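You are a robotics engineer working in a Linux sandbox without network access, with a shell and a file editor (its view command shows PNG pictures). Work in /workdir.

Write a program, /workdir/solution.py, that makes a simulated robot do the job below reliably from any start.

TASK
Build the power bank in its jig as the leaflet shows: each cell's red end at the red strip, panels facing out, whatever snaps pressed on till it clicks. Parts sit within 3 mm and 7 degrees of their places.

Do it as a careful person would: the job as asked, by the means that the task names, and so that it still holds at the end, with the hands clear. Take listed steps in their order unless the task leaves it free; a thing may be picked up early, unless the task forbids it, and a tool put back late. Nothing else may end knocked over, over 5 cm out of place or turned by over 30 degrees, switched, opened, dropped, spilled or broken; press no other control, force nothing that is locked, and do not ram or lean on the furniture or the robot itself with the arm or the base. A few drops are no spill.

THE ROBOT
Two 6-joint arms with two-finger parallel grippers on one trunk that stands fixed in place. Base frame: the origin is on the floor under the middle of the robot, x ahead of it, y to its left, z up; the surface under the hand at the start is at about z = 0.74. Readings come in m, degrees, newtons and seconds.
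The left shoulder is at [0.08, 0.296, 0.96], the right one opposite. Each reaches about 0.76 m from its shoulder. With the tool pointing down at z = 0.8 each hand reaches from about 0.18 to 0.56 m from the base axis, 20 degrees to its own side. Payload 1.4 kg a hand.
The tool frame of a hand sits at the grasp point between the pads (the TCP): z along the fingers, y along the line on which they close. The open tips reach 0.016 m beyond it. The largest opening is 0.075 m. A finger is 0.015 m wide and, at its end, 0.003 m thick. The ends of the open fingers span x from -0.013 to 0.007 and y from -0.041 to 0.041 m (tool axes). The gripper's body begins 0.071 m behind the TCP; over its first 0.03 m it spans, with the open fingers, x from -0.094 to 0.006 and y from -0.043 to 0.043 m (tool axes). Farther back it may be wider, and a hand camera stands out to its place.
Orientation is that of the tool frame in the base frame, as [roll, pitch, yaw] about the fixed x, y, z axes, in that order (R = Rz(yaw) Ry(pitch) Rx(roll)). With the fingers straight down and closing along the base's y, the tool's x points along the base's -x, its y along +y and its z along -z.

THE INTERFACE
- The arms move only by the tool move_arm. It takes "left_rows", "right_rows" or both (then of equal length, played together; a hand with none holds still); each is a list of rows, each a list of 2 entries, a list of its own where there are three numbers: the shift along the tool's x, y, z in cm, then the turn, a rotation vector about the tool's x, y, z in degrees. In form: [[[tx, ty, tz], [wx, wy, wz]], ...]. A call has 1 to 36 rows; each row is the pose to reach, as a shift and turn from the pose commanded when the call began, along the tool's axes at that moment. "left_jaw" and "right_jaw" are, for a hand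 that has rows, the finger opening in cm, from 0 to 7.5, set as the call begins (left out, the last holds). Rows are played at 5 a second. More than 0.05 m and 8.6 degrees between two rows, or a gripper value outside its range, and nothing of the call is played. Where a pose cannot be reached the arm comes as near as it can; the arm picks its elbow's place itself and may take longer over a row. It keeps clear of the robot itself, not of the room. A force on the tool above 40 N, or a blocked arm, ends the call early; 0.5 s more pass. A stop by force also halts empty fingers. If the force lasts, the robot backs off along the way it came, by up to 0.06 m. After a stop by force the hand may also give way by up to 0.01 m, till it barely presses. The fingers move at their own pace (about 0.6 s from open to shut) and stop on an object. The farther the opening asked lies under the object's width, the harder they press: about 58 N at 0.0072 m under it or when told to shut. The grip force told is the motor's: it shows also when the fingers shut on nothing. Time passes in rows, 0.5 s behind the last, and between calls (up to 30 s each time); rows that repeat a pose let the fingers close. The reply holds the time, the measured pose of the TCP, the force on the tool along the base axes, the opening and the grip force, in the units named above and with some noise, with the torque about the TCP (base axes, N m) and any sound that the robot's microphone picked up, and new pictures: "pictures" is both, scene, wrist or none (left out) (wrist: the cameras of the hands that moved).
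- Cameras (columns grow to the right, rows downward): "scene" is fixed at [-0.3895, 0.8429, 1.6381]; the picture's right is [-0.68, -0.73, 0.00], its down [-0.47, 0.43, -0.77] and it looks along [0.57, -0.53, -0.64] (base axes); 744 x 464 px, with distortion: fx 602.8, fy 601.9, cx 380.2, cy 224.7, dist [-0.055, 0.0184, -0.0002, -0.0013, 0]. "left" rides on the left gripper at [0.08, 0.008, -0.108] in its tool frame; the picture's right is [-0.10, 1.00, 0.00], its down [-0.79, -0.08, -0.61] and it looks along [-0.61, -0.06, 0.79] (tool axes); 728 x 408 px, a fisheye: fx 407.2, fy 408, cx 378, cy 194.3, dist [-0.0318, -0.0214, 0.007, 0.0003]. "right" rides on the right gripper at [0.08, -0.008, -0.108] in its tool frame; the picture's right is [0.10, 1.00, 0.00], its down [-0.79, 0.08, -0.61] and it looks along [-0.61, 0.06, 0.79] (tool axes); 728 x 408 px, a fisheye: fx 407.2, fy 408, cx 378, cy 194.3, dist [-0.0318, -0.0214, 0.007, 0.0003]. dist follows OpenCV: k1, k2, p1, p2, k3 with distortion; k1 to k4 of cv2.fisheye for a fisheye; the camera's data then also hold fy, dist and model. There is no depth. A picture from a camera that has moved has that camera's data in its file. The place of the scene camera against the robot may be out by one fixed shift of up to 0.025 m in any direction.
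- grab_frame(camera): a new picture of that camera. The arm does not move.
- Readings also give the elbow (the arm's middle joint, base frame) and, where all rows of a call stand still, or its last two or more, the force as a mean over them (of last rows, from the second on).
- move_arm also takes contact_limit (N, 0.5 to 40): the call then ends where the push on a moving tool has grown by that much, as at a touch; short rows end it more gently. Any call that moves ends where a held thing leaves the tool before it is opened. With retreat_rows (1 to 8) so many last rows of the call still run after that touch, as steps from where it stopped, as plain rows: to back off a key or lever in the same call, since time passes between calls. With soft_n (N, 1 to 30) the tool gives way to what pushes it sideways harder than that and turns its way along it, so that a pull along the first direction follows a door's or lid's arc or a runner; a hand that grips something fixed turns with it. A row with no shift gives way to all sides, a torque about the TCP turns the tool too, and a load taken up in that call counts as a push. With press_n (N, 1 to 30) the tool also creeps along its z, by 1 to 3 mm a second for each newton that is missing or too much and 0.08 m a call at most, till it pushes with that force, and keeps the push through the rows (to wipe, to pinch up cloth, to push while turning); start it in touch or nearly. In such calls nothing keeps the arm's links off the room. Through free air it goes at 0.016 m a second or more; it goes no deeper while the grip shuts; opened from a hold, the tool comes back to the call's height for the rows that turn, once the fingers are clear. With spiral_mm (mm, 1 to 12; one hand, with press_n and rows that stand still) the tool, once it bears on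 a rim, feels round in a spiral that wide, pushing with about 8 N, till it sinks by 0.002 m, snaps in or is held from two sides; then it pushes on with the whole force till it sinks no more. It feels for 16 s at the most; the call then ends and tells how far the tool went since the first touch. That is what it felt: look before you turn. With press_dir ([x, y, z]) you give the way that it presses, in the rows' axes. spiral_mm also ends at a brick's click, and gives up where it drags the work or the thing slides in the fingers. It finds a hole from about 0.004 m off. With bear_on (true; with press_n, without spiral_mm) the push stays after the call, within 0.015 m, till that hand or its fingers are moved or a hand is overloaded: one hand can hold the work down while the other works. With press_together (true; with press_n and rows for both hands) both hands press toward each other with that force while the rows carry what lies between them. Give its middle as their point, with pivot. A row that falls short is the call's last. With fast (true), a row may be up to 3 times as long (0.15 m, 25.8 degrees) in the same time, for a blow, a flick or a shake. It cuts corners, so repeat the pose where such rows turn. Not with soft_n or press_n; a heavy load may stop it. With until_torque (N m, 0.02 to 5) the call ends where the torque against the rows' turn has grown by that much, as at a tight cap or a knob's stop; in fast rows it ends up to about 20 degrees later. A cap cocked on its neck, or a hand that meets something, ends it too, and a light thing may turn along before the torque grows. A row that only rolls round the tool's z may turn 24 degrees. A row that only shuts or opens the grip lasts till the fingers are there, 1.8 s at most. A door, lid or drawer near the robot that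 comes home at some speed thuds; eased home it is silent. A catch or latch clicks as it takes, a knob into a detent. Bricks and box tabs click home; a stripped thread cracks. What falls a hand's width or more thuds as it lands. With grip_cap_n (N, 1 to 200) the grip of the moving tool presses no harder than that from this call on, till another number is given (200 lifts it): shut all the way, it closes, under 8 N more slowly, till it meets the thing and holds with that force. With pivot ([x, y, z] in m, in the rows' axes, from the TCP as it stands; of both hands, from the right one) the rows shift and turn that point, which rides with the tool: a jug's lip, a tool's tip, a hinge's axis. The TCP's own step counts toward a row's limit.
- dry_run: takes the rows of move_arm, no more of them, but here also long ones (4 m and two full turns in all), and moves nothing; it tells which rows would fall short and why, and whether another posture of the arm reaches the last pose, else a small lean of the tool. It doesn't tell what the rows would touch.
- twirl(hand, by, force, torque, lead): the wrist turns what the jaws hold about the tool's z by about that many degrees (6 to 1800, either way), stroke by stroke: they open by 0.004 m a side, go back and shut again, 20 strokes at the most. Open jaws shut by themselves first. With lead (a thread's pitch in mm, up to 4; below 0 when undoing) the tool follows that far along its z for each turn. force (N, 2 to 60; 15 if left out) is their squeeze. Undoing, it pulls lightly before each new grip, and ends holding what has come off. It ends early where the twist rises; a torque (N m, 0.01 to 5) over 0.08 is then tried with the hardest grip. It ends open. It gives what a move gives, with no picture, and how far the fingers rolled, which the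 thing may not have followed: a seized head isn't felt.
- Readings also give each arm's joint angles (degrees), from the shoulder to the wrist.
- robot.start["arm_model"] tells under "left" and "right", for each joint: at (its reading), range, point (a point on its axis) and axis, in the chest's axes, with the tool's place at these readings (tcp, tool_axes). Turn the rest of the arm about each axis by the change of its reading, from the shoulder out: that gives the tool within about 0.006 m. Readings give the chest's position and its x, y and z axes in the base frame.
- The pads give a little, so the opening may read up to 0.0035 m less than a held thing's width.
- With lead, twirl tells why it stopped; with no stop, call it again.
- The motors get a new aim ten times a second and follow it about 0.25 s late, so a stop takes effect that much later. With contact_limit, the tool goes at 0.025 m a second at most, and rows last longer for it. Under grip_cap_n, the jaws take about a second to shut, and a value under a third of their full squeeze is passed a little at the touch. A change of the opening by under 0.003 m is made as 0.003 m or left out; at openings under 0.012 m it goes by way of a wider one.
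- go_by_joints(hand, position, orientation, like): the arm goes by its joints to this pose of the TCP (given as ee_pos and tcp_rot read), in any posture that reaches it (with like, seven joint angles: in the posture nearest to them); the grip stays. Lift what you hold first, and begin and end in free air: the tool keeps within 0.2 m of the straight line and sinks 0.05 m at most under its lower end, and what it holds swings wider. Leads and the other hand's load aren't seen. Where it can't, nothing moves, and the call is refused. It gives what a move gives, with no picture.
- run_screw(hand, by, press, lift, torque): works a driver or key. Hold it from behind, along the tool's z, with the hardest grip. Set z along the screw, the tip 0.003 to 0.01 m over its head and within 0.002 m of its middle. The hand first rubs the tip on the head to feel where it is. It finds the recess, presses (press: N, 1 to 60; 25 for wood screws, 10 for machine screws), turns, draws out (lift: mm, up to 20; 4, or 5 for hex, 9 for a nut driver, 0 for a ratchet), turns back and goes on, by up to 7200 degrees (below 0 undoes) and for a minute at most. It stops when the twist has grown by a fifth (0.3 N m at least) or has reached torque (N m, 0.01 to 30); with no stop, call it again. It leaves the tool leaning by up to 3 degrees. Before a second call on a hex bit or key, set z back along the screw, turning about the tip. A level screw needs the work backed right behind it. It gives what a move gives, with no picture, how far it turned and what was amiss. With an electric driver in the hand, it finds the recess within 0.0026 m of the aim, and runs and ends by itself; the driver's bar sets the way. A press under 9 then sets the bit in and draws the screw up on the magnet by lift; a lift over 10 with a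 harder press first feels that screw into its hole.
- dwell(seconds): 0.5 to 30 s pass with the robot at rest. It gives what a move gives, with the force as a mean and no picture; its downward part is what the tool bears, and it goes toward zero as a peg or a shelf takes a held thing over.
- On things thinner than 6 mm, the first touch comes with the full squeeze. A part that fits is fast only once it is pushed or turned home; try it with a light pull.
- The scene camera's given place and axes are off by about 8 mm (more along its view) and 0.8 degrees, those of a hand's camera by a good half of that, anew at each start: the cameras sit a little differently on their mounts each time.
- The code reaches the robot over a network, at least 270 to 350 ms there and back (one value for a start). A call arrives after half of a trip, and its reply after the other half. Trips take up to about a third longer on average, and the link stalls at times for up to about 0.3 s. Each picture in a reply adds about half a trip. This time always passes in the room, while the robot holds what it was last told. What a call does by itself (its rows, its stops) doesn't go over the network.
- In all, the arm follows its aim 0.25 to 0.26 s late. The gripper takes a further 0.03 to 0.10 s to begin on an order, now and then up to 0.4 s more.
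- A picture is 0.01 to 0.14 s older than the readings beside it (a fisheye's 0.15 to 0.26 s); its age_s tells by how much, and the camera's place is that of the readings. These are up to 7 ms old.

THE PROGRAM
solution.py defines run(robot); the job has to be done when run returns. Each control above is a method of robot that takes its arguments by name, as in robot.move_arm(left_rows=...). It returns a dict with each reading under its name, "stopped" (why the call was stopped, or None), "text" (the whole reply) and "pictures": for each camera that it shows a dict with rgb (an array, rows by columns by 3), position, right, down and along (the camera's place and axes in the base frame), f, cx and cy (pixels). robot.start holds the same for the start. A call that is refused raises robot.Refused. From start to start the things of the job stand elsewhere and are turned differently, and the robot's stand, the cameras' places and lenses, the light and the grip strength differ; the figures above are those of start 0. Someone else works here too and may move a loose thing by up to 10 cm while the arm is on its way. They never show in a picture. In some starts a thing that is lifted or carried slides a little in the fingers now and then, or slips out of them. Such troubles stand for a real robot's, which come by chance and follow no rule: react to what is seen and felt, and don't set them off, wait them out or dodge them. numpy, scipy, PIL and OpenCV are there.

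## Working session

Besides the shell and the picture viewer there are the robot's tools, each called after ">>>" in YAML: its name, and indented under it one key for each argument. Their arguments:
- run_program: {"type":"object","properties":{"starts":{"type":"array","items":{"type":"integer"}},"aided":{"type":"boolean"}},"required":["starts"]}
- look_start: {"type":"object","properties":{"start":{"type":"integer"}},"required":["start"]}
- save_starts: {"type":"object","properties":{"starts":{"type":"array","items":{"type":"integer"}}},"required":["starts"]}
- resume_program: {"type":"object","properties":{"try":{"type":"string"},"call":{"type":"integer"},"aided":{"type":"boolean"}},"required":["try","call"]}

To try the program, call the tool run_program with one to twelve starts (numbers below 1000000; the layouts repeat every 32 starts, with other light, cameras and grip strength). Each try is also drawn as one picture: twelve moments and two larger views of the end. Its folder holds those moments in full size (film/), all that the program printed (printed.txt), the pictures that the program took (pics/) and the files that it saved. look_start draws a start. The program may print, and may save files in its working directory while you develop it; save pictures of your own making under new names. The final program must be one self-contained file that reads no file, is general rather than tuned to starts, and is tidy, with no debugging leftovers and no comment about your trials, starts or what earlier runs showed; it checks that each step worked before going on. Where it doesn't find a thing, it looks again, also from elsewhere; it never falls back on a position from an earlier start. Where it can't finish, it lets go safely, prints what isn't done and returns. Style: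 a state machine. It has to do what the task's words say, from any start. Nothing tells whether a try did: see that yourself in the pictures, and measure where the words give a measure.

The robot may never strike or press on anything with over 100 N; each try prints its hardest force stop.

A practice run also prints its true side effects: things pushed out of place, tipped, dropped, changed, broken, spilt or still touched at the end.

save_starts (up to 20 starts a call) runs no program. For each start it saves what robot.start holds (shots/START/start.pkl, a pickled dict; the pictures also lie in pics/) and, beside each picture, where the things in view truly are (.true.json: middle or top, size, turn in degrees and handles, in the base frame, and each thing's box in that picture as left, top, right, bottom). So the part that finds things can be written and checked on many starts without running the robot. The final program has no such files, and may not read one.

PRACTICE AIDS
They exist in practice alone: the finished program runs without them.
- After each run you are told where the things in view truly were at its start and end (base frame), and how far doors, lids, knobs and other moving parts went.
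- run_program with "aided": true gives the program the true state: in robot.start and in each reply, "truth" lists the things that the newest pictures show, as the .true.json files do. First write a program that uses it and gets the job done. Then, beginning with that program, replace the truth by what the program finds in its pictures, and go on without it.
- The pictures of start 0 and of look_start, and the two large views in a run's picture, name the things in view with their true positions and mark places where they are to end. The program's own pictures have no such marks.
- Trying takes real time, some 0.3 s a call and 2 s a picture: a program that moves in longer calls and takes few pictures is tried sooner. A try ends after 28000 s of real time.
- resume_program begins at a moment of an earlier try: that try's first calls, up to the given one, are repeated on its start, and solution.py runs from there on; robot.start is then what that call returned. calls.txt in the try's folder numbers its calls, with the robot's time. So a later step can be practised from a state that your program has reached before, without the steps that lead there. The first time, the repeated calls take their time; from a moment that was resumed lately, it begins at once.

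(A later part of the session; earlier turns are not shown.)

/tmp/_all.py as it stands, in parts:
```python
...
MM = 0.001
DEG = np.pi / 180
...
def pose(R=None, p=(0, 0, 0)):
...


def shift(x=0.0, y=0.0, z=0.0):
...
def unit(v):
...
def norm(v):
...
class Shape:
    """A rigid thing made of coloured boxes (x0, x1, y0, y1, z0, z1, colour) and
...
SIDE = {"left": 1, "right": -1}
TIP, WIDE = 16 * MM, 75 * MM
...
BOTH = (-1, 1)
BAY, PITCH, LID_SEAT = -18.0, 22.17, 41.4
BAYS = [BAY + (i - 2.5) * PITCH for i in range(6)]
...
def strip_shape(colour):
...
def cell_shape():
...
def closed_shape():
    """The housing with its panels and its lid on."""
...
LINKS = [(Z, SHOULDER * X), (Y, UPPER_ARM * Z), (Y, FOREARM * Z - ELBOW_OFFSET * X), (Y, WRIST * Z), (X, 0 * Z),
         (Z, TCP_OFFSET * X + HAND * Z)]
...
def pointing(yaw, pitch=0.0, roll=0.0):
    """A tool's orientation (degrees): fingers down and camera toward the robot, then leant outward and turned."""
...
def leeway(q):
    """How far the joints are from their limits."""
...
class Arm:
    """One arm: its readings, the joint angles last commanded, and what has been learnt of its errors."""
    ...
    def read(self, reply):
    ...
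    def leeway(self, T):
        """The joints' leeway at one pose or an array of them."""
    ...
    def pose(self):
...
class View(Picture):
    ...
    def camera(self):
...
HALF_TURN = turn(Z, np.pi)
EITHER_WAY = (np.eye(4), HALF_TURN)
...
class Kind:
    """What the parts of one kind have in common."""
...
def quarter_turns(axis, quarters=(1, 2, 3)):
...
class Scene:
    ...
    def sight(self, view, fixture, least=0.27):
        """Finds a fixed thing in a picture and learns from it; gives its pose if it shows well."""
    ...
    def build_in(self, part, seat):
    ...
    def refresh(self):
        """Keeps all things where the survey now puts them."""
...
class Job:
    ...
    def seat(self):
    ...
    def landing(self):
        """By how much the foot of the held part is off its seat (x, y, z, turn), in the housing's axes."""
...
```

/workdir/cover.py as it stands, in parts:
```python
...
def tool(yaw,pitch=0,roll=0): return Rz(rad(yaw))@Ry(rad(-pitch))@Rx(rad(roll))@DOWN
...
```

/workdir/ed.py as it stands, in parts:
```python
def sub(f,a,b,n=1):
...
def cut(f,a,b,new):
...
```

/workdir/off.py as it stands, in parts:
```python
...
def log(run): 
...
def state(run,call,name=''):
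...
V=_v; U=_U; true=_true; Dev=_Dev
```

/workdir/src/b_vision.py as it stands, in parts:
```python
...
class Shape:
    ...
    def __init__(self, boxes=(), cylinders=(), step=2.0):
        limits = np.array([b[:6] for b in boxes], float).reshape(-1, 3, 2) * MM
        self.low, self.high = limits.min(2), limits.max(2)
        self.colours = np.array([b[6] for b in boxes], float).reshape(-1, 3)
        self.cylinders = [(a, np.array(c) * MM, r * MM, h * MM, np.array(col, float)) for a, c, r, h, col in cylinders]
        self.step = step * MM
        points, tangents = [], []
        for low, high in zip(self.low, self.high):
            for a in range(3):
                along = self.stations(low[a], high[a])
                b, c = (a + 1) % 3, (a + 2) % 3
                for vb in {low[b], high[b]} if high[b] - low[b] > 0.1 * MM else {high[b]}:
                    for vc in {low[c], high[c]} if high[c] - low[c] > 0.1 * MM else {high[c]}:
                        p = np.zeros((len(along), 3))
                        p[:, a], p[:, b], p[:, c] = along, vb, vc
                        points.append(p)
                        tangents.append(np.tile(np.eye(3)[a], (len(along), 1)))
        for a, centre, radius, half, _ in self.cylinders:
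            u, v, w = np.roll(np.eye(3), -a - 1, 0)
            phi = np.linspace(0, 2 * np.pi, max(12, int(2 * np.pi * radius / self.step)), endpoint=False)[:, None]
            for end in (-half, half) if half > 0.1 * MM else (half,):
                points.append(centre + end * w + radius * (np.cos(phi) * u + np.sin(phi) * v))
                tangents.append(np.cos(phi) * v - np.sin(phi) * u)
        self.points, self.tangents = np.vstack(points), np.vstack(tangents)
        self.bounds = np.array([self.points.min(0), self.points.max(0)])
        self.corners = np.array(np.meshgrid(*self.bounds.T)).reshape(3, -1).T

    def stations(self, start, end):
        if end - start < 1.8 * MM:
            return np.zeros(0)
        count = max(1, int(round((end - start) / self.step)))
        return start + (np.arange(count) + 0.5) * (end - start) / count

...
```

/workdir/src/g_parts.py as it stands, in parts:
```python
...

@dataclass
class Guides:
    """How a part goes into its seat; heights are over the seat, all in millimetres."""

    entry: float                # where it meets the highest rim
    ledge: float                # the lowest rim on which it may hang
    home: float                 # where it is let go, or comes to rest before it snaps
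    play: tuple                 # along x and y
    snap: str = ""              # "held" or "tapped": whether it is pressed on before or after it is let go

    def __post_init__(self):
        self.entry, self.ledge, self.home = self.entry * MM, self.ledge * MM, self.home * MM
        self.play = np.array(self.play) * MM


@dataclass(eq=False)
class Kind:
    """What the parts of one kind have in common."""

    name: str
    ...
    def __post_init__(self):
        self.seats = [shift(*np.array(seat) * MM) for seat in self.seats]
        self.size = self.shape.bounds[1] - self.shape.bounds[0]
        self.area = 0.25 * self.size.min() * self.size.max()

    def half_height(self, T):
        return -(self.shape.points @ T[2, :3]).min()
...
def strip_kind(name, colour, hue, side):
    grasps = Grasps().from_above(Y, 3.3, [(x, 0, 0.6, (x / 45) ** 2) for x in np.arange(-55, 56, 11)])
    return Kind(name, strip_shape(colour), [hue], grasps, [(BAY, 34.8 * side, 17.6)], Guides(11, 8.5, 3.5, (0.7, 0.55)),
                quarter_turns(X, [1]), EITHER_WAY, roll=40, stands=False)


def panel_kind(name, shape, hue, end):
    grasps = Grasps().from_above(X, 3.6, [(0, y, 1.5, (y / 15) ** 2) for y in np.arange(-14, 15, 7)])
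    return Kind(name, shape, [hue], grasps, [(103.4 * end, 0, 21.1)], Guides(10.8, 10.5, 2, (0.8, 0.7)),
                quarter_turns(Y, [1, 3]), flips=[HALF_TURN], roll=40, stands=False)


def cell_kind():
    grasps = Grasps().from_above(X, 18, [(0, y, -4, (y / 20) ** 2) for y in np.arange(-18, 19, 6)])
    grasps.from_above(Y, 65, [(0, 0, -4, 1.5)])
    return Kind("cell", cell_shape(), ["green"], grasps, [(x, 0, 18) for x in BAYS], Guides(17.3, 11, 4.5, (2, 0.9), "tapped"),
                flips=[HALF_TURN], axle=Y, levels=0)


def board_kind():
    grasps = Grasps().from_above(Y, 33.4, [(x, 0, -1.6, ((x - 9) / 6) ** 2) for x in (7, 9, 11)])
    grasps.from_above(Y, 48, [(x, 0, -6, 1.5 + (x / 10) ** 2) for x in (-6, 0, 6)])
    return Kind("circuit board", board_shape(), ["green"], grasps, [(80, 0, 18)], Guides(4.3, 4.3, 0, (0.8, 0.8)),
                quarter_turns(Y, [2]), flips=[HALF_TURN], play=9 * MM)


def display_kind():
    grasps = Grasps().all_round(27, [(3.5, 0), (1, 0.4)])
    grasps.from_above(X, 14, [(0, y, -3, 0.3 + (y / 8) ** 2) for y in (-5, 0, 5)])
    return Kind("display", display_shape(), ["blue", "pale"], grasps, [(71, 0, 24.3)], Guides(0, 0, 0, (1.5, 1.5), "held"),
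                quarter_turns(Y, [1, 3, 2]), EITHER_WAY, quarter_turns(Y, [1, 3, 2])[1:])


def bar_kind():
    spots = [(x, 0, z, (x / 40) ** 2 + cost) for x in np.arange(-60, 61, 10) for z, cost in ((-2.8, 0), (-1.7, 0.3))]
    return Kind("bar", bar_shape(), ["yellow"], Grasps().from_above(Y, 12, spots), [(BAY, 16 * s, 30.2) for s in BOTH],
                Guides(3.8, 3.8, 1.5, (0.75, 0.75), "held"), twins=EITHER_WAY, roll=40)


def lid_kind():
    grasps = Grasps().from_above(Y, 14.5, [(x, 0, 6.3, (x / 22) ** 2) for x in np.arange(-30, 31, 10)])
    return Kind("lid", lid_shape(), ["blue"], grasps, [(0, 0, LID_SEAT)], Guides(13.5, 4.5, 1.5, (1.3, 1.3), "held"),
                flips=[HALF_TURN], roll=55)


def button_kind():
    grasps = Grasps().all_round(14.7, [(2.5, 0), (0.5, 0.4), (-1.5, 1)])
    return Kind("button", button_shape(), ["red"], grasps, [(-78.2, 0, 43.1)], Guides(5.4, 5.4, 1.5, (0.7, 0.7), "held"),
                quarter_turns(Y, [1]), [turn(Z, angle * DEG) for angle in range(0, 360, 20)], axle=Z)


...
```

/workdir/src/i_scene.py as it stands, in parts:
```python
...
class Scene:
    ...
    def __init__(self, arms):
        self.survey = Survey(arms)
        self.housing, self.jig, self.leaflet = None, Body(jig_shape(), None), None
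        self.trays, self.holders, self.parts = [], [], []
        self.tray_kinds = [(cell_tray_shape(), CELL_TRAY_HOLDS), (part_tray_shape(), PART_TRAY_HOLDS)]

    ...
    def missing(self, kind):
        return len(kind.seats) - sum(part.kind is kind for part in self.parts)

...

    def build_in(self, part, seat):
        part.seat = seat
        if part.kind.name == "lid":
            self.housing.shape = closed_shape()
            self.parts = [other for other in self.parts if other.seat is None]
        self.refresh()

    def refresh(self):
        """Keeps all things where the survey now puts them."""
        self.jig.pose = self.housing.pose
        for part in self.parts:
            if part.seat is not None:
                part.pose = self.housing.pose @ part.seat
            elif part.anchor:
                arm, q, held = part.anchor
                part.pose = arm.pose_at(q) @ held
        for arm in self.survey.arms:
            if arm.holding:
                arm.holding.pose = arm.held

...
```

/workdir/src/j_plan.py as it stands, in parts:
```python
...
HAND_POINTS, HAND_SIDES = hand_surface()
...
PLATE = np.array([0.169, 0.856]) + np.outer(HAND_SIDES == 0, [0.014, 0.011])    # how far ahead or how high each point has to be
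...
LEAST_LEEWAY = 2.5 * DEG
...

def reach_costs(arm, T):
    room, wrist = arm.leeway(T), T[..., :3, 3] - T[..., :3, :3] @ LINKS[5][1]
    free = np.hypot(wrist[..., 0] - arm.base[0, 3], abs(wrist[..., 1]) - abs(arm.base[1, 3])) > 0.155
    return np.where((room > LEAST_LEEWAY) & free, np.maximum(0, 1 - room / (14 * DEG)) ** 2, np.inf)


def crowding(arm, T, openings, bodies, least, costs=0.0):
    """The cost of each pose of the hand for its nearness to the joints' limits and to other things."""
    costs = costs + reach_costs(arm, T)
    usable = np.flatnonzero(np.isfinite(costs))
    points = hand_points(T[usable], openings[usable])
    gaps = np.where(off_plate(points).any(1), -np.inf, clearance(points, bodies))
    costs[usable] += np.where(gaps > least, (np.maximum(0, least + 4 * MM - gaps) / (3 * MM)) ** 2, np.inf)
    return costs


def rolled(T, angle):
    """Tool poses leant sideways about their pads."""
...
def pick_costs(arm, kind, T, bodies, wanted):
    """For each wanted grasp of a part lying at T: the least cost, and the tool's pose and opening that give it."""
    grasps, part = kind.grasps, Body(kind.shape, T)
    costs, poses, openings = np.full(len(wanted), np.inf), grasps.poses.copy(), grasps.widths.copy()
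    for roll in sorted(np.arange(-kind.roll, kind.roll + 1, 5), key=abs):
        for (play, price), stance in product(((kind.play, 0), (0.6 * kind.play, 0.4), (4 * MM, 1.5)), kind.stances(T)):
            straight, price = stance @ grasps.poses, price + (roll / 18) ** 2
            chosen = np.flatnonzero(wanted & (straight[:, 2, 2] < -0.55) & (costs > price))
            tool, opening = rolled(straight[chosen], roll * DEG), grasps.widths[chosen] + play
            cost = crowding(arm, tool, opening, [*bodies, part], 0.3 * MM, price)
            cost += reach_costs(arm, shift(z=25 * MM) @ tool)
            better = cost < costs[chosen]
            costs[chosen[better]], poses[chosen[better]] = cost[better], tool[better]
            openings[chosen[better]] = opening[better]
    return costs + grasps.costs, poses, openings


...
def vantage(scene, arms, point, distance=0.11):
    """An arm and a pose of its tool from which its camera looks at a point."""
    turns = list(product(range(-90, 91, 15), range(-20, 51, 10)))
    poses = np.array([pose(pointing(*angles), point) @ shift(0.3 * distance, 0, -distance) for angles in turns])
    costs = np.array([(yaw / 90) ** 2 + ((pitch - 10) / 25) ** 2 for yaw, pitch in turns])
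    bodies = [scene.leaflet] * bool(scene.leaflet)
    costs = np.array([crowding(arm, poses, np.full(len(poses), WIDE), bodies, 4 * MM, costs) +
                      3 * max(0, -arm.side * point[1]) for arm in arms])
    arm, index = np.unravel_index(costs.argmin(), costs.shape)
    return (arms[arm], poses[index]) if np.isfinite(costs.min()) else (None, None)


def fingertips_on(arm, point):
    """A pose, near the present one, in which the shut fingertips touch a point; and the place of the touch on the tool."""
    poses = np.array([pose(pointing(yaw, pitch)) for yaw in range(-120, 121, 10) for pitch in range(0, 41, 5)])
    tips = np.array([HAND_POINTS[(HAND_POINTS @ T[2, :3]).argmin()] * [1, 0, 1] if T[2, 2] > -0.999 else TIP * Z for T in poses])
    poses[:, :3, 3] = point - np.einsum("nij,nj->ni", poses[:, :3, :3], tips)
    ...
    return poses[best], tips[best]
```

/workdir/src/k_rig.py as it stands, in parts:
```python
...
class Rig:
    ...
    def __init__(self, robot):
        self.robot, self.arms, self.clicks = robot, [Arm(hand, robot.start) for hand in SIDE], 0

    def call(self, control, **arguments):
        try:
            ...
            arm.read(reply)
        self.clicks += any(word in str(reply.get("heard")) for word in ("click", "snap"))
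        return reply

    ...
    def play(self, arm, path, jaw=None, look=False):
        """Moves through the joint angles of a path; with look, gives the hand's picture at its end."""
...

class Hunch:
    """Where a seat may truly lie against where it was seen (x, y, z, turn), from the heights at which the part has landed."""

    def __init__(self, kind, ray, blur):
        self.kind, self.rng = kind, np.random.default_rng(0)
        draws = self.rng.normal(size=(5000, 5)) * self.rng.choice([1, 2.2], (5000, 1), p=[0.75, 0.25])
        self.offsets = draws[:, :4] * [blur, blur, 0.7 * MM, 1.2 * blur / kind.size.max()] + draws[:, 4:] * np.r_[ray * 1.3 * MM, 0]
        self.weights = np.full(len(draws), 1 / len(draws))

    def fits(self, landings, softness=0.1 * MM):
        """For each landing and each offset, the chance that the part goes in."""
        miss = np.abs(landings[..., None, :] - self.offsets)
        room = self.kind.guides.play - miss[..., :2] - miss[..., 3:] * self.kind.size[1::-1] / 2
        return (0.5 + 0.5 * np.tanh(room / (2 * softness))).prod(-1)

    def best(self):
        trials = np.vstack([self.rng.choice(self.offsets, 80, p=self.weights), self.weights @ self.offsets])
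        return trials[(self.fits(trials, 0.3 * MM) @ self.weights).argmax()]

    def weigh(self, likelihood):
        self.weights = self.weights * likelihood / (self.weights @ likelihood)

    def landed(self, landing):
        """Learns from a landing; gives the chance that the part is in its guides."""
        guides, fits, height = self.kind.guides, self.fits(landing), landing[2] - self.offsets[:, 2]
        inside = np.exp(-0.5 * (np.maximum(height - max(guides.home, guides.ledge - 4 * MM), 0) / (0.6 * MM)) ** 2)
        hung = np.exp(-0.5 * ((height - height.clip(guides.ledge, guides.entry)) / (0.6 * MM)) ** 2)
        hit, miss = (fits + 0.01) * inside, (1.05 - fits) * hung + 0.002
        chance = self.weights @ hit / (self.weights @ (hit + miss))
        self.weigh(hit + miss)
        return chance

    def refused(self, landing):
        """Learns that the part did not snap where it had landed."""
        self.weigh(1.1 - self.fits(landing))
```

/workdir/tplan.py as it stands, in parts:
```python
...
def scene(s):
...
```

```bash
cd /workdir && grep "^\[2[3-4][0-9]\]" runs/020_start4/trace.txt | sed -n 1,22p | cut -c1-150; echo; grep "^\[25[0-9]\]" runs/020_start16/trace.txt | cut -c1-150; echo;  grep "^\[4[23][0-9]\]" runs/020_start16/trace.txt | cut -c1-150 | tail -12; echo; grep "^\[2\(0[0-9]\|1[0-2]\)\]" runs/020_start3/trace.txt | cut -c1-220
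```

```text
[231]   settle 0.6 -0.1 0.3 bias 1.2 -0.9 -1.8
[232]     fit part 0.51 n80 d 0.0 1.3 -0.2 0.8 -0.0 -0.1
[232]    gauge d 0.0 -0.0 -0.0 -0.0 0.0 -0.0 
[232]     fit housing 0.59 n900 d -0.4 1.5 0.0 0.4 0.1 -0.2
[232]   measure True 0.0 -1.3 22.8 0.2 true 419 2 782 y-90 t38 (est 419.1 1.3 780.7)
[233]   hop 0.0 -0.0 -> -0.6 1.4 4.8 0.1 p=0.96 mean -0.1 1.1 -1.0 0.0 F [-0.2, 0.7, -0.1]
[235]    !! heard: pop
[235]   grip 20.2 -> 19.8 F 0.1
[239]   settle -0.1 -0.1 -0.7 bias -0.9 -0.7 -4.1
[241]    !! heard: snap
[241]   press True 
[242] DONE 8 left
[242] CHOOSE circuit board right cost 0.6 final roll 0 pitch 0 at 9 0 14 open 42.4 t=611 0s
[243]     fit tray 0.58 n422 d 0.5 3.4 1.6 0.3 -0.2 -0.1
[243]   reexamine 0.55 0.76 d 1.6 1.4 1.2 0.7 -0.5 -0.2 
[243] inspect circuit board right cost 0.6 final roll 0 pitch 0 at 9 0 14 open 42.4 true 409 -257 761 y-93 t0 (est 409.6 -257.8 760.8) 1s
[246]   settle 0.6 -0.2 -0.2 bias -0.8 -0.8 -1.7

[250]     fit part 0.50 n81 d -0.0 2.8 -0.9 0.8 0.0 -0.1
[250]    gauge d 0.0 -0.0 -0.1 0.1 -0.0 -0.1 
[250]     fit housing 0.49 n900 d -1.0 0.2 -0.2 0.3 0.1 -0.0
[250]   measure True 0.7 -0.2 25.3 0.3 true 421 -47 784 y-89 t8 (est 420.0 -47.0 783.1)
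[251]   hop 0.0 -0.0 -> -0.6 0.7 4.3 0.1 p=0.98 mean -0.1 0.5 -0.5 0.0 F [3.3, 2.6, 0.3]
[253]    !! heard: pop
[253]   grip 20.4 -> 20.8 F 0.1
[257]   settle -0.6 -0.1 -0.9 bias -0.7 -0.2 -2.9
[259]    !! heard: snap
[259]   press True 

[429]   hop -0.7 0.6 -> -0.4 1.3 0.2 -0.2 p=0.19 mean -1.3 -0.2 -2.8 0.1 F [1.9, 2.9, 2.6]
[430]    !! heard: snap
[430]   press True -0.7 0.8 -0.5 -0.3
[431]    !! heard: pop
[432]   grip 22.8 -> 22.8 F 0.0
[433] DONE 3 left
[433] CHOOSE bar right cost 0.1 final roll 0 pitch 6 at 1 0 14 open 26.0 t=1055 1s
[434]     fit tray 0.55 n443 d -1.0 -0.3 -0.0 0.6 -0.1 -0.2
[434]   reexamine 0.71 0.58 d -1.9 -1.3 -2.0 -0.7 0.5 -0.1 
[434] inspect bar right cost 0.1 final roll 0 pitch 7 at 1 0 14 open 26.0 true 538 -288 758 y-78 t0 (est 539.7 -288.8 758.0) 1s
[438]   settle 0.8 -0.2 0.8 bias -0.8 -3.0 -3.6
[439]   settle -0.2 0.5 -0.8 bias -0.9 -2.6 -4.2

[200]   hop 0.0 -0.0 -> 1.2 0.1 4.4 0.1 p=0.98 mean 0.2 0.1 -0.1 0.0 F [-7.2, -4.0, 1.1]
[202]   grip 21.7 -> 20.3 F 0.1
[207]   settle 0.9 -0.2 -1.5 bias -0.0 -0.2 -8.0
[211]    !! stopped in row 6 (right hand): the force on the tool passed its limit at 40 N (the readings are from after the stop); the commanded pose is now the measured one
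[211] ** HALTED stopped in row 6 (right hand): the force on the tool passed its limit at 40 N (the readings are from after the stop); the commanded pose is now the me
[211]   press False 
[212] ** tap -> check setbacks 0.5 true 422 -48 758 y-89 t27 (est 421.3 -48.6 758.1)
```

```bash
cd /workdir && cat > tsnap.py <<'E'
from off import *
import re
for run in sys.argv[1:]:
    L,_=log(run); tr=open(f'runs/{run}/trace.txt').read().split('\n'); kind=None; out=[]
    kinds={int(l[1:l.index(']')]):l.split()[2] for l in tr if ' inspect ' in l and 'cost' in l}
    seq=0
    for n,(name,k,r) in L.items():
        kind=kinds.get(n,kind); h=[x for x in SIDE if x+'_rows' in k]
        ispress=False
        if h:
            rows=k[h[0]+'_rows']; far=max(norm(x[0]) for x in rows)
            ispress=len(rows)>=12 and far>2.5 and norm(rows[-1][0])<0.35*far
        seq=seq+1 if ispress else 0
        if r.get('heard') or (ispress and r['stopped']): out.append(f"{n}:{kind}#{seq}{'/'+str(r.get('heard')) if r.get('heard')!='snap' else ''}{'STOP' if r['stopped'] else ''}")
    print(run,' '.join(out))
E
python3 tsnap.py 020_start3 020_start4 020_start14 020_start16 020_start17 018_start1 018_start3 018_start17
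```

```text
020_start3 71:cell#1 92:cell#1 115:cell#1 136:cell#1 173:cell#1 211:cell#3/NoneSTOP 221:cell#1 260:display#2 488:bar#1 519:bar#1 547:lid#2 576:button#3/NoneSTOP 587:button#3/NoneSTOP 597:button#3/NoneSTOP 608:button#3/NoneSTOP 619:button#3/NoneSTOP 711:button#1
020_start4 91:cell#1 114:cell#1 139:cell#1 163:cell#1 206:cell#1 235:cell#0/pop 241:cell#1 340:display#1 398:bar#1 419:bar#1 441:lid#1 463:button#3/NoneSTOP 473:button#3/NoneSTOP 474:button#0 484:button#3/NoneSTOP 495:button#0/pop
020_start14 104:cell#1 125:cell#1 152:cell#1 174:cell#1 210:cell#1
020_start16 129:cell#1 152:cell#1 178:cell#1 205:cell#1 225:cell#1 253:cell#0/pop 259:cell#1 357:display#1 430:bar#1 431:bar#0/pop 451:bar#1 480:lid#2 499:button#1
020_start17 95:cell#1 120:cell#1 157:cell#1 180:cell#1 200:cell#1 229:cell#1 268:display#1 329:bar#1 352:bar#3STOP 392:lid#2
018_start1 45:display#1 111:bar#1 134:bar#1 162:lid#2 183:button#1
018_start3 46:display#1 102:bar#1 147:bar#1 178:lid#2 201:button#1
018_start17 46:display#1 113:bar#1 156:bar#1 256:lid#2
```

```bash
cd /workdir && grep "^\[31[2-9]\]\|^\[53[89]\]\|^\[544\]" runs/020_start3/trace.txt | grep "fit\|measure" | cut -c1-110; python3 show.py s=0.75 cols=3 020_start3:312,313,319,538,544,505
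```

```text
[312]     fit part 0.48 n87 d 0.4 0.0 0.2 0.0 -0.6 -0.0
[312]     fit part 0.48 n86 d 0.3 0.0 0.3 0.0 -0.7 0.0
[312]     fit housing 0.30 n217 d -0.3 -0.2 -0.2 0.1 -0.4 0.1
[312]   measure False -0.4 0.4 22.1 -0.6 true 408 6 794 y89 t1 (est 406.0 7.3 792.3)
[313]     fit part 0.26 n88 d 0.4 0.2 -0.9 0.1 0.2 0.2
[313]     fit part 0.25 n90 d 0.5 0.1 -2.4 0.1 1.4 0.2
[313]     fit housing 0.22 n540 d 0.4 -0.7 0.4 -0.3 0.1 0.2
[313]   measure False 2.9 -75.9 31.6 0.0 true 332 3 803 y90 t1 (est 329.7 4.3 801.8)
[314]     fit part 0.30 n88 d 0.5 0.1 -0.8 0.0 0.2 0.1
[314]     fit part 0.29 n89 d 0.9 0.0 -2.7 0.0 2.0 0.1
[314]     fit housing 0.33 n680 d 1.3 1.2 0.8 0.2 -0.2 -0.1
[314]   measure True 40.4 -78.5 31.5 0.0 true 328 -34 803 y90 t1 (est 328.0 -33.9 802.3)
[319]     fit part 0.49 n88 d 0.6 0.0 0.3 0.0 -0.7 0.1
[319]     fit part 0.47 n87 d 1.0 0.0 0.6 0.0 -0.7 0.1
[319]     fit housing 0.28 n205 d 1.4 1.1 -0.0 0.1 -0.3 -0.2
[319]   measure False 0.7 1.2 10.1 -0.0 true 408 6 782 y90 t1 (est 407.8 5.4 780.9)
[538]     fit part 0.58 n204 d 0.9 -0.7 -4.5 -1.2 0.0 -0.2
[538]     fit housing 0.00 n0 d 0.0 0.0 0.0 0.0 0.0 0.0
[538]   measure False -4.0 -1.4 23.5 -0.4 true 422 -6 806 y-90 t1 (est 420.5 -7.2 804.9)
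[539]     fit part 0.69 n203 d 0.6 -0.7 -4.3 -1.3 0.1 -0.2
[539]     fit housing 0.61 n86 d 0.2 -1.4 -0.2 -0.1 -0.1 -0.2
[539]   measure True -4.2 -77.3 38.6 -0.6 true 346 -6 821 y-91 t1 (est 343.7 -6.7 819.9)
[544]     fit part 0.63 n202 d 0.7 -0.6 -4.4 -1.2 0.1 -0.3
[544]     fit housing 0.00 n0 d 0.0 0.0 0.0 0.0 0.0 0.0
[544]   measure False 1.2 1.6 19.9 -0.3 true 424 -12 802 y-91 t0 (est 422.2 -12.4 801.2)
```

View /workdir/v/a.png

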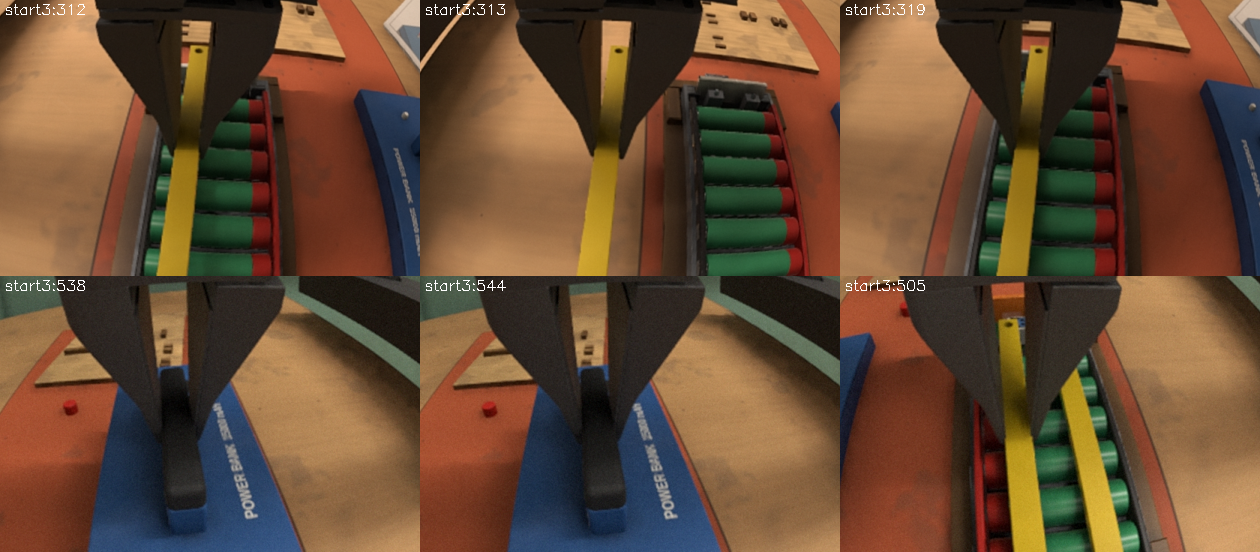

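```bash
cd /workdir && grep "^\[21[1-9]\]" runs/020_start14/trace.txt | cut -c1-330 | head -14; python3 - <<'E'
from off import *
j=state('020_start17',395,'choose')
print([(p.kind.name,V(p.place*1e3),V(p.pose[2,:3],2)) for p in j.scene.parts if p.seat is None])
j=state('020_start17',14,'choose')
print([(p.kind.name,V(p.place*1e3),V(p.pose[2,:3],2)) for p in j.scene.parts if p.kind.name in('button','display')])
L,P=log('020_start14')
for n in range(212,222):
    r=L[n][2] if n in L else None
    if r: print(n,L[n][0],r['left_ee_pos'],r['left_tcp_rot'],r['left_width'],r['left_joint angles'])
E
python3 show.py s=0.75 cols=3 020_start14:212,213
```

```text
[211] DONE 9 left
[211] CHOOSE cell left cost 5.2 DETOUR roll -5 pitch -30 at 0 17 12 open 32.0 t=503 2s
[212]   reexamine 0.00 1.00 d 0.0 0.0 0.0 0.0 0.0 0.0 
[212]   reexamine 0.00 1.00 d 0.0 0.0 0.0 0.0 0.0 0.0 
[213]   reexamine 0.00 0.98 d 0.0 0.0 0.0 0.0 0.0 0.0 
[213]   reexamine 0.00 0.98 d 0.0 0.0 0.0 0.0 0.0 0.0 
[213] ** inspect -> search setbacks 1 
[215]    !! left hand out of reach, approached as far as the arm can: row 2 (row 2: the arm would meet the robot's body; short by 0.008 m and 2.0 degrees)
[215] ** HALTED a pose is out of reach
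[215] ** recover -> choose setbacks 2 
[215] ** choose -> search setbacks 3 
[218]    !! left hand out of reach, approached as far as the arm can: row 2 (row 2: the arm would meet the robot's body; short by 0.019 m and 3.0 degrees)
[218] ** HALTED a pose is out of reach
[218] ** recover -> choose setbacks 4 
[('button', '290.0 -250.7 748.3', '-1.00 -0.00 0.01')]
[('display', '333.2 -338.1 747.2', '1.00 0.00 0.00'), ('button', '290.0 -250.9 747.4', '-1.00 -0.00 0.00')]
212 move_arm [0.2107, 0.1974, 0.8156] [-170.3, -30.8, 115.4] 0.075 [41.3, 34.3, 0.0, 115.6, 62.2, 92.6, -19.9]
213 move_arm [0.1797, 0.2113, 0.8638] [-179.5, -12.3, 177.8] 0.075 [24.5, -0.3, 0.0, 136.2, 55.3, 84.9, 21.9]
214 move_arm [0.177, 0.2121, 0.8729] [-179.5, -12.2, 177.8] 0.075 [24.6, -2.3, 0.0, 135.7, 57.7, 84.9, 22.0]
215 move_arm [0.1641, 0.2097, 0.8756] [-179.0, -11.6, 174.5] 0.075 [27.7, -5.4, 0.0, 137.6, 58.1, 84.7, 21.8]
216 move_arm [0.1639, 0.2095, 0.8755] [-179.0, -11.6, 174.5] 0.075 [27.8, -5.4, 0.0, 137.6, 58.1, 84.7, 21.9]
217 go_by_joints [0.1643, 0.2097, 0.8754] [-179.0, -11.5, 174.6] 0.075 [27.7, -5.3, 0.0, 137.6, 58.1, 84.8, 21.9]
218 move_arm [0.1642, 0.2097, 0.8754] [-179.0, -11.6, 174.6] 0.075 [27.7, -5.3, 0.0, 137.6, 58.1, 84.7, 21.9]
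219 move_arm [0.1642, 0.2097, 0.8754] [-179.0, -11.6, 174.6] 0.075 [27.7, -5.3, 0.0, 137.6, 58.1, 84.7, 21.9]
220 move_arm [0.1642, 0.2097, 0.8754] [-179.0, -11.6, 174.6] 0.075 [27.7, -5.3, 0.0, 137.6, 58.1, 84.7, 21.9]
221 move_arm [0.1642, 0.2097, 0.8754] [-179.0, -11.6, 174.6] 0.075 [27.7, -5.3, 0.0, 137.6, 58.1, 84.7, 21.9]
```

View /workdir/v/a.png

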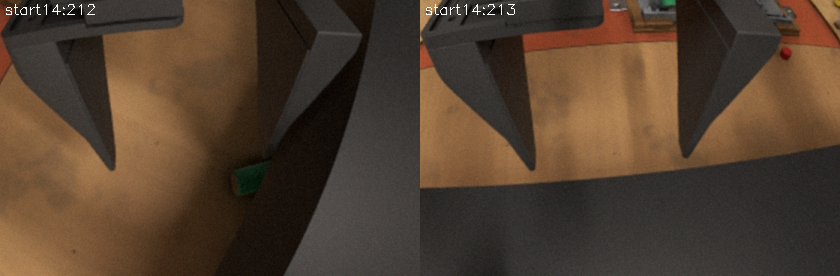

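```bash
cd /workdir && cp -r src src_020 && cat ed.py && python3 - <<'E'
from ed import *
# ---- shapes can be joined
sub('b_vision','''        limits = np.array([b[:6] for b in boxes], float)''','''        self.recipe = list(boxes), list(cylinders)
        limits = np.array([b[:6] for b in boxes], float)''')
sub('b_vision','''    def stations(self, start, end):''','''    def joined(self, other, place):
        """This shape together with another one at that place."""
        offset, (boxes, cylinders) = place / MM, other.recipe
        return Shape(self.recipe[0] + [(*box[:6] + np.repeat(offset, 2), box[6]) for box in boxes],
                     self.recipe[1] + [(a, centre + offset, *rest) for a, centre, *rest in cylinders])

    def stations(self, start, end):''')
# ---- guides
cut('g_parts','@dataclass\nclass Guides:','@dataclass(eq=False)\nclass Kind:','''@dataclass
class Guides:
    """How a part goes into its seat; heights are over the seat, all in millimetres."""

    entry: float                # where it meets the highest rim
    ledge: float                # where it hangs when it misses
    sink: float                 # how far under the ledge it counts as in
    home: float                 # where it is let go
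    play: tuple                 # along x and y
    probe: tuple = (0, 0)       # an offset at which it surely hangs on the ledge
    slot: bool = False          # whether it goes between stops, rather than over pins
    snap: str = ""              # "held" or "tapped": whether it is first pressed on before or after it is let go

    def __post_init__(self):
        for name in "entry", "ledge", "sink", "home", "play", "probe":
            setattr(self, name, np.array(getattr(self, name)) * MM)


''')
sub('g_parts','''        self.area = 0.25 * self.size.min() * self.size.max()
''','''        self.area = 0.25 * self.size.min() * self.size.max()
        self.ends = np.outer(BOTH, self.size / 2 * (X if self.size[0] >= self.size[1] else Y))
''')
sub('g_parts','''    return Kind(name, strip_shape(colour), [hue], grasps, [(BAY, 34.8 * side, 17.6)], Guides(11, 8.5, 3.5, (0.7, 0.55)),
                quarter_turns(X, [1]), EITHER_WAY, roll=40, stands=False)''','''    guides = Guides(11, 8.6, 3.2, 3, (0.7, 0.55), (0, -5 * side), slot=True)
    return Kind(name, strip_shape(colour), [hue], grasps, [(BAY, 34.8 * side, 17.6)], guides,
                quarter_turns(X, [1]), EITHER_WAY, roll=40, stands=False)''')
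sub('g_parts','''    return Kind(name, shape, [hue], grasps, [(103.4 * end, 0, 21.1)], Guides(10.8, 10.5, 2, (0.8, 0.7)),
''','''    guides = Guides(10.8, 10.7, 4, 2, (0.8, 0.7), (3.6 * end, 0), slot=True)
    return Kind(name, shape, [hue], grasps, [(103.4 * end, 0, 21.1)], guides,
''')
sub('g_parts','''    return Kind("cell", cell_shape(), ["green"], grasps, [(x, 0, 18) for x in BAYS], Guides(17.3, 11, 4.5, (2, 0.9), "tapped"),
                flips=[HALF_TURN], axle=Y, levels=0)''','''    guides = Guides(17.3, 14.5, 4.5, 4.5, (2, 0.9), snap="tapped")
    return Kind("cell", cell_shape(), ["green"], grasps, [(x, 0, 18) for x in BAYS], guides, flips=[HALF_TURN], axle=Y, levels=0)''')
sub('g_parts','Guides(4.3, 4.3, 0, (0.8, 0.8))','Guides(4.3, 4.3, 2.5, 0, (0.9, 0.9), (4, 0))')
sub('g_parts','''[(71, 0, 24.3)], Guides(0, 0, 0, (1.5, 1.5), "held"),
                quarter''','''[(71, 0, 24.3)],
                Guides(0, 0, 0, 0, (0.8, 0.8), snap="held"), quarter''')
sub('g_parts','Guides(3.8, 3.8, 1.5, (0.75, 0.75), "held")','Guides(3.8, 3.8, 1.3, 1.5, (0.75, 0.75), (0, 3.8), snap="tapped")')
sub('g_parts','Guides(13.5, 4.5, 1.5, (1.3, 1.3), "held")','Guides(13.5, 5, 1.5, 1.5, (1.3, 1.3), snap="held")')
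sub('g_parts','''[(-78.2, 0, 43.1)], Guides(5.4, 5.4, 1.5, (0.7, 0.7), "held"),
''','''[(-78.2, 0, 43.1)], guides,
''')
sub('g_parts','''(0.5, 0.4), (-1.5, 1)])
''','''(0.5, 0.4), (-1.5, 1)])
    guides = Guides(5.4, 5.4, 1.8, 1.5, (0.7, 0.7), (4.5, 0), snap="tapped")
''')
# ---- scene
cut('i_scene','    def build_in(self, part, seat):','    def refresh(self):','''    def merge(self, part):
        """Makes a part that has snapped on one body with the housing."""
        if part in self.parts and part.kind.name == "lid":
            self.housing.shape = closed_shape()
            self.parts = [other for other in self.parts if other.seat is None or other.kind.name == "button"]
        elif part in self.parts and part.kind.guides.snap == "tapped":
            self.housing.shape = self.housing.shape.joined(part.shape, part.seat[:3, 3])
            self.parts.remove(part)
        self.merged += [part] * (part not in self.parts + self.merged)

''')
sub('i_scene','self.trays, self.holders, self.parts = [], [], []','self.trays, self.holders, self.parts, self.merged = [], [], [], []')
sub('i_scene','sum(part.kind is kind for part in self.parts)','sum(part.kind is kind for part in self.parts + self.merged)')
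sub('i_scene','''        for part in self.parts:
            if part.seat is not None:
                part.pose = self.housing''','''        for part in self.parts + self.merged:
            if part.seat is not None:
                part.pose = self.housing''')
# ---- plan
cut('j_plan','def reach_costs(arm, T):','def crowding(','''def reach_costs(arm, T):
    """The cost of tool poses for their nearness to the joints' limits; wrist and camera have to clear the shoulders."""
    room, free = arm.leeway(T), True
    for point, radius in (-LINKS[5][1], 0.155), (arm.mount[:3, 3], 0.12):
        place = T[..., :3, 3] + T[..., :3, :3] @ point
        free &= np.hypot(place[..., 0] - arm.base[0, 3], abs(place[..., 1]) - abs(arm.base[1, 3])) > radius
    return np.where((room > LEAST_LEEWAY) & free, np.maximum(0, 1 - room / (14 * DEG)) ** 2, np.inf)


def blind(arm, T, point):
    """For each tool pose, whether the plate hides the surroundings of a point from the camera."""
    (edge, top), eye = PLATE[0], T[..., :3, 3] + T[..., :3, :3] @ arm.mount[:3, 3]
    share = (top - point[2]) / np.maximum(eye[..., 2] - point[2], top - point[2])
    return (eye[..., 0] < edge + 0.01) & (share * eye[..., 0] + (1 - share) * (point[0] - 0.03) < edge)


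''')
sub('j_plan','''    return costs + grasps.costs, poses, openings''','''    return costs + grasps.costs + blind(arm, shift(z=50 * MM) @ poses, part.place), poses, openings''')
sub('j_plan','''4 * MM, costs) +
                      3 * max''','''4 * MM, costs) +
                      20 * blind(arm, poses, point) + 3 * max''')
s=open('src/j_plan.py').read(); s=s[:s.index('def fingertips_on(')]+'''def fingertips_on(arms, point, bodies, active, whim):
    """An arm, a pose in which its shut fingertips touch a point, and the place of the touch on the tool.
    It is near the present pose of the active arm, or chosen more at random the greater the whim."""
    poses = np.array([pose(pointing(yaw, pitch)) for yaw in range(-120, 121, 10) for pitch in range(0, 41, 5)])
    tips = np.array([HAND_POINTS[(HAND_POINTS @ T[2, :3]).argmin()] * [1, 0, 1] if T[2, 2] > -0.999 else TIP * Z for T in poses])
    poses[:, :3, 3] = point - np.einsum("nij,nj->ni", poses[:, :3, :3], tips)
    costs = np.array([crowding(arm, shift(z=3 * MM) @ poses, np.zeros(len(poses)), bodies, -2 * MM, 5 * (1 + poses[:, 2, 2])) +
                      (0.1 * ((poses - arm.pose)[:, :3, :3] ** 2).sum((1, 2)) if arm is active else 0.8) * (whim == 0)
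                      for arm in arms])
    costs += np.random.default_rng(whim).random(costs.shape) * (whim > 0)
    arm, index = np.unravel_index(costs.argmin(), costs.shape)
    return arms[arm], poses[index], tips[index]
'''
open('src/j_plan.py','w').write(s)
# ---- rig
sub('k_rig','''self.robot, self.arms, self.clicks = robot, [Arm(hand, robot.start) for hand in SIDE], 0''','''self.robot, self.arms = robot, [Arm(hand, robot.start) for hand in SIDE]
        self.clicks = self.pops = 0''')
sub('k_rig','''        self.clicks += any(word in str(reply.get("heard")) for word in ("click", "snap"))
''','''        heard = str(reply.get("heard"))
        self.clicks += heard.count("click") + heard.count("snap")
        self.pops += heard.count("pop")
''')
s=open('src/k_rig.py').read(); s=s[:s.index('class Hunch:')]+'''class Hunch:
    """Where a seat may truly lie against where it was seen (x, y, z, turn), from how the part's two ends have landed."""

    def __init__(self, kind, ray, blur):
        self.ends, self.guides, self.rng = kind.ends[:, :2], kind.guides, np.random.default_rng(0)
        draws = self.rng.normal(size=(5000, 5)) * self.rng.choice([1, 2.2], (5000, 1), p=[0.7, 0.3])
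        self.offsets = draws[:, :4] * [blur, blur, 0.9 * MM, 1.2 * blur / kind.size.max()]
        self.offsets += draws[:, 4:] * np.r_[ray * 1.3 * MM, 0]
        self.weights, self.ledge = np.full(len(draws), 1 / len(draws)), np.full(2, kind.guides.ledge)

    def misses(self, landings):
        """For each landing, each offset and each end of the part, by how much the end is off its guide."""
        miss = (landings[..., None, :] - self.offsets)[..., None, :]
        return miss[..., :2] + miss[..., 3:] * self.ends[:, ::-1] * [-1, 1]

    def fits(self, landings, softness):
        """The chances that the ends go in; in a slot, an end only minds the stop on its own side."""
        miss = self.misses(landings)
        room = self.guides.play - np.abs(miss) * ~(self.guides.slot & (miss * self.ends < 0))
        return (0.5 + 0.5 * np.tanh(room / (2 * softness))).prod(-1)

    def best(self):
        trials = np.vstack([self.rng.choice(self.offsets, 60, p=self.weights), self.weights @ self.offsets])
        return trials[(self.fits(trials, 0.3 * MM).prod(-1) @ self.weights).argmax()] * [1, 1, 0, 1]

    def weigh(self, likelihood):
        self.weights = self.weights * likelihood / (self.weights @ likelihood)

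    def probed(self, heights):
        """Learns from the heights of the ends on the ledge; an error in height mostly lies along the line of sight."""
        error = heights.mean() - self.guides.ledge
        self.weigh(0.001 + np.exp(-0.5 * ((error - self.offsets[:, 2]) / (0.5 * MM)) ** 2))
        self.ledge = heights - max(error - 2 * MM, 0)

    def landed(self, landing, heights):
        """Learns from a landing; gives whether the part is in its guides."""
        guides = self.guides
        if not guides.sink:
            return (np.abs(landing[:2]) < guides.play).all()
        fits, sunk = self.fits(landing, 0.15 * MM), self.ledge - heights > guides.sink
        self.weigh(np.where(sunk, fits + 0.1, 1.2 - fits).prod(-1) ** 0.75)
        if guides.probe.any() and guides.entry > guides.ledge + 2 * MM:
            beyond = (self.misses(landing) @ unit(guides.probe)).min(-1) < -guides.play.min()
            self.weigh(np.where(beyond == ((heights - self.ledge).max() > 1.3 * MM), 1, 0.3))
        return sunk.all()
'''
open('src/k_rig.py','w').write(s)
E
```

```text
def sub(f,a,b,n=1):
    f='/workdir/src/'+f.replace('.py','')+'.py' if '/' not in f else f
    s=open(f).read(); assert s.count(a)>=1,(f,a); open(f,'w').write(s.replace(a,b) if n==0 else s.replace(a,b,n))
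def cut(f,a,b,new):
    f='/workdir/src/'+f.replace('.py','')+'.py' if '/' not in f else f
    s=open(f).read(); i=s.index(a); j=s.index(b,i) if b else len(s); open(f,'w').write(s[:i]+new+s[j:])
```

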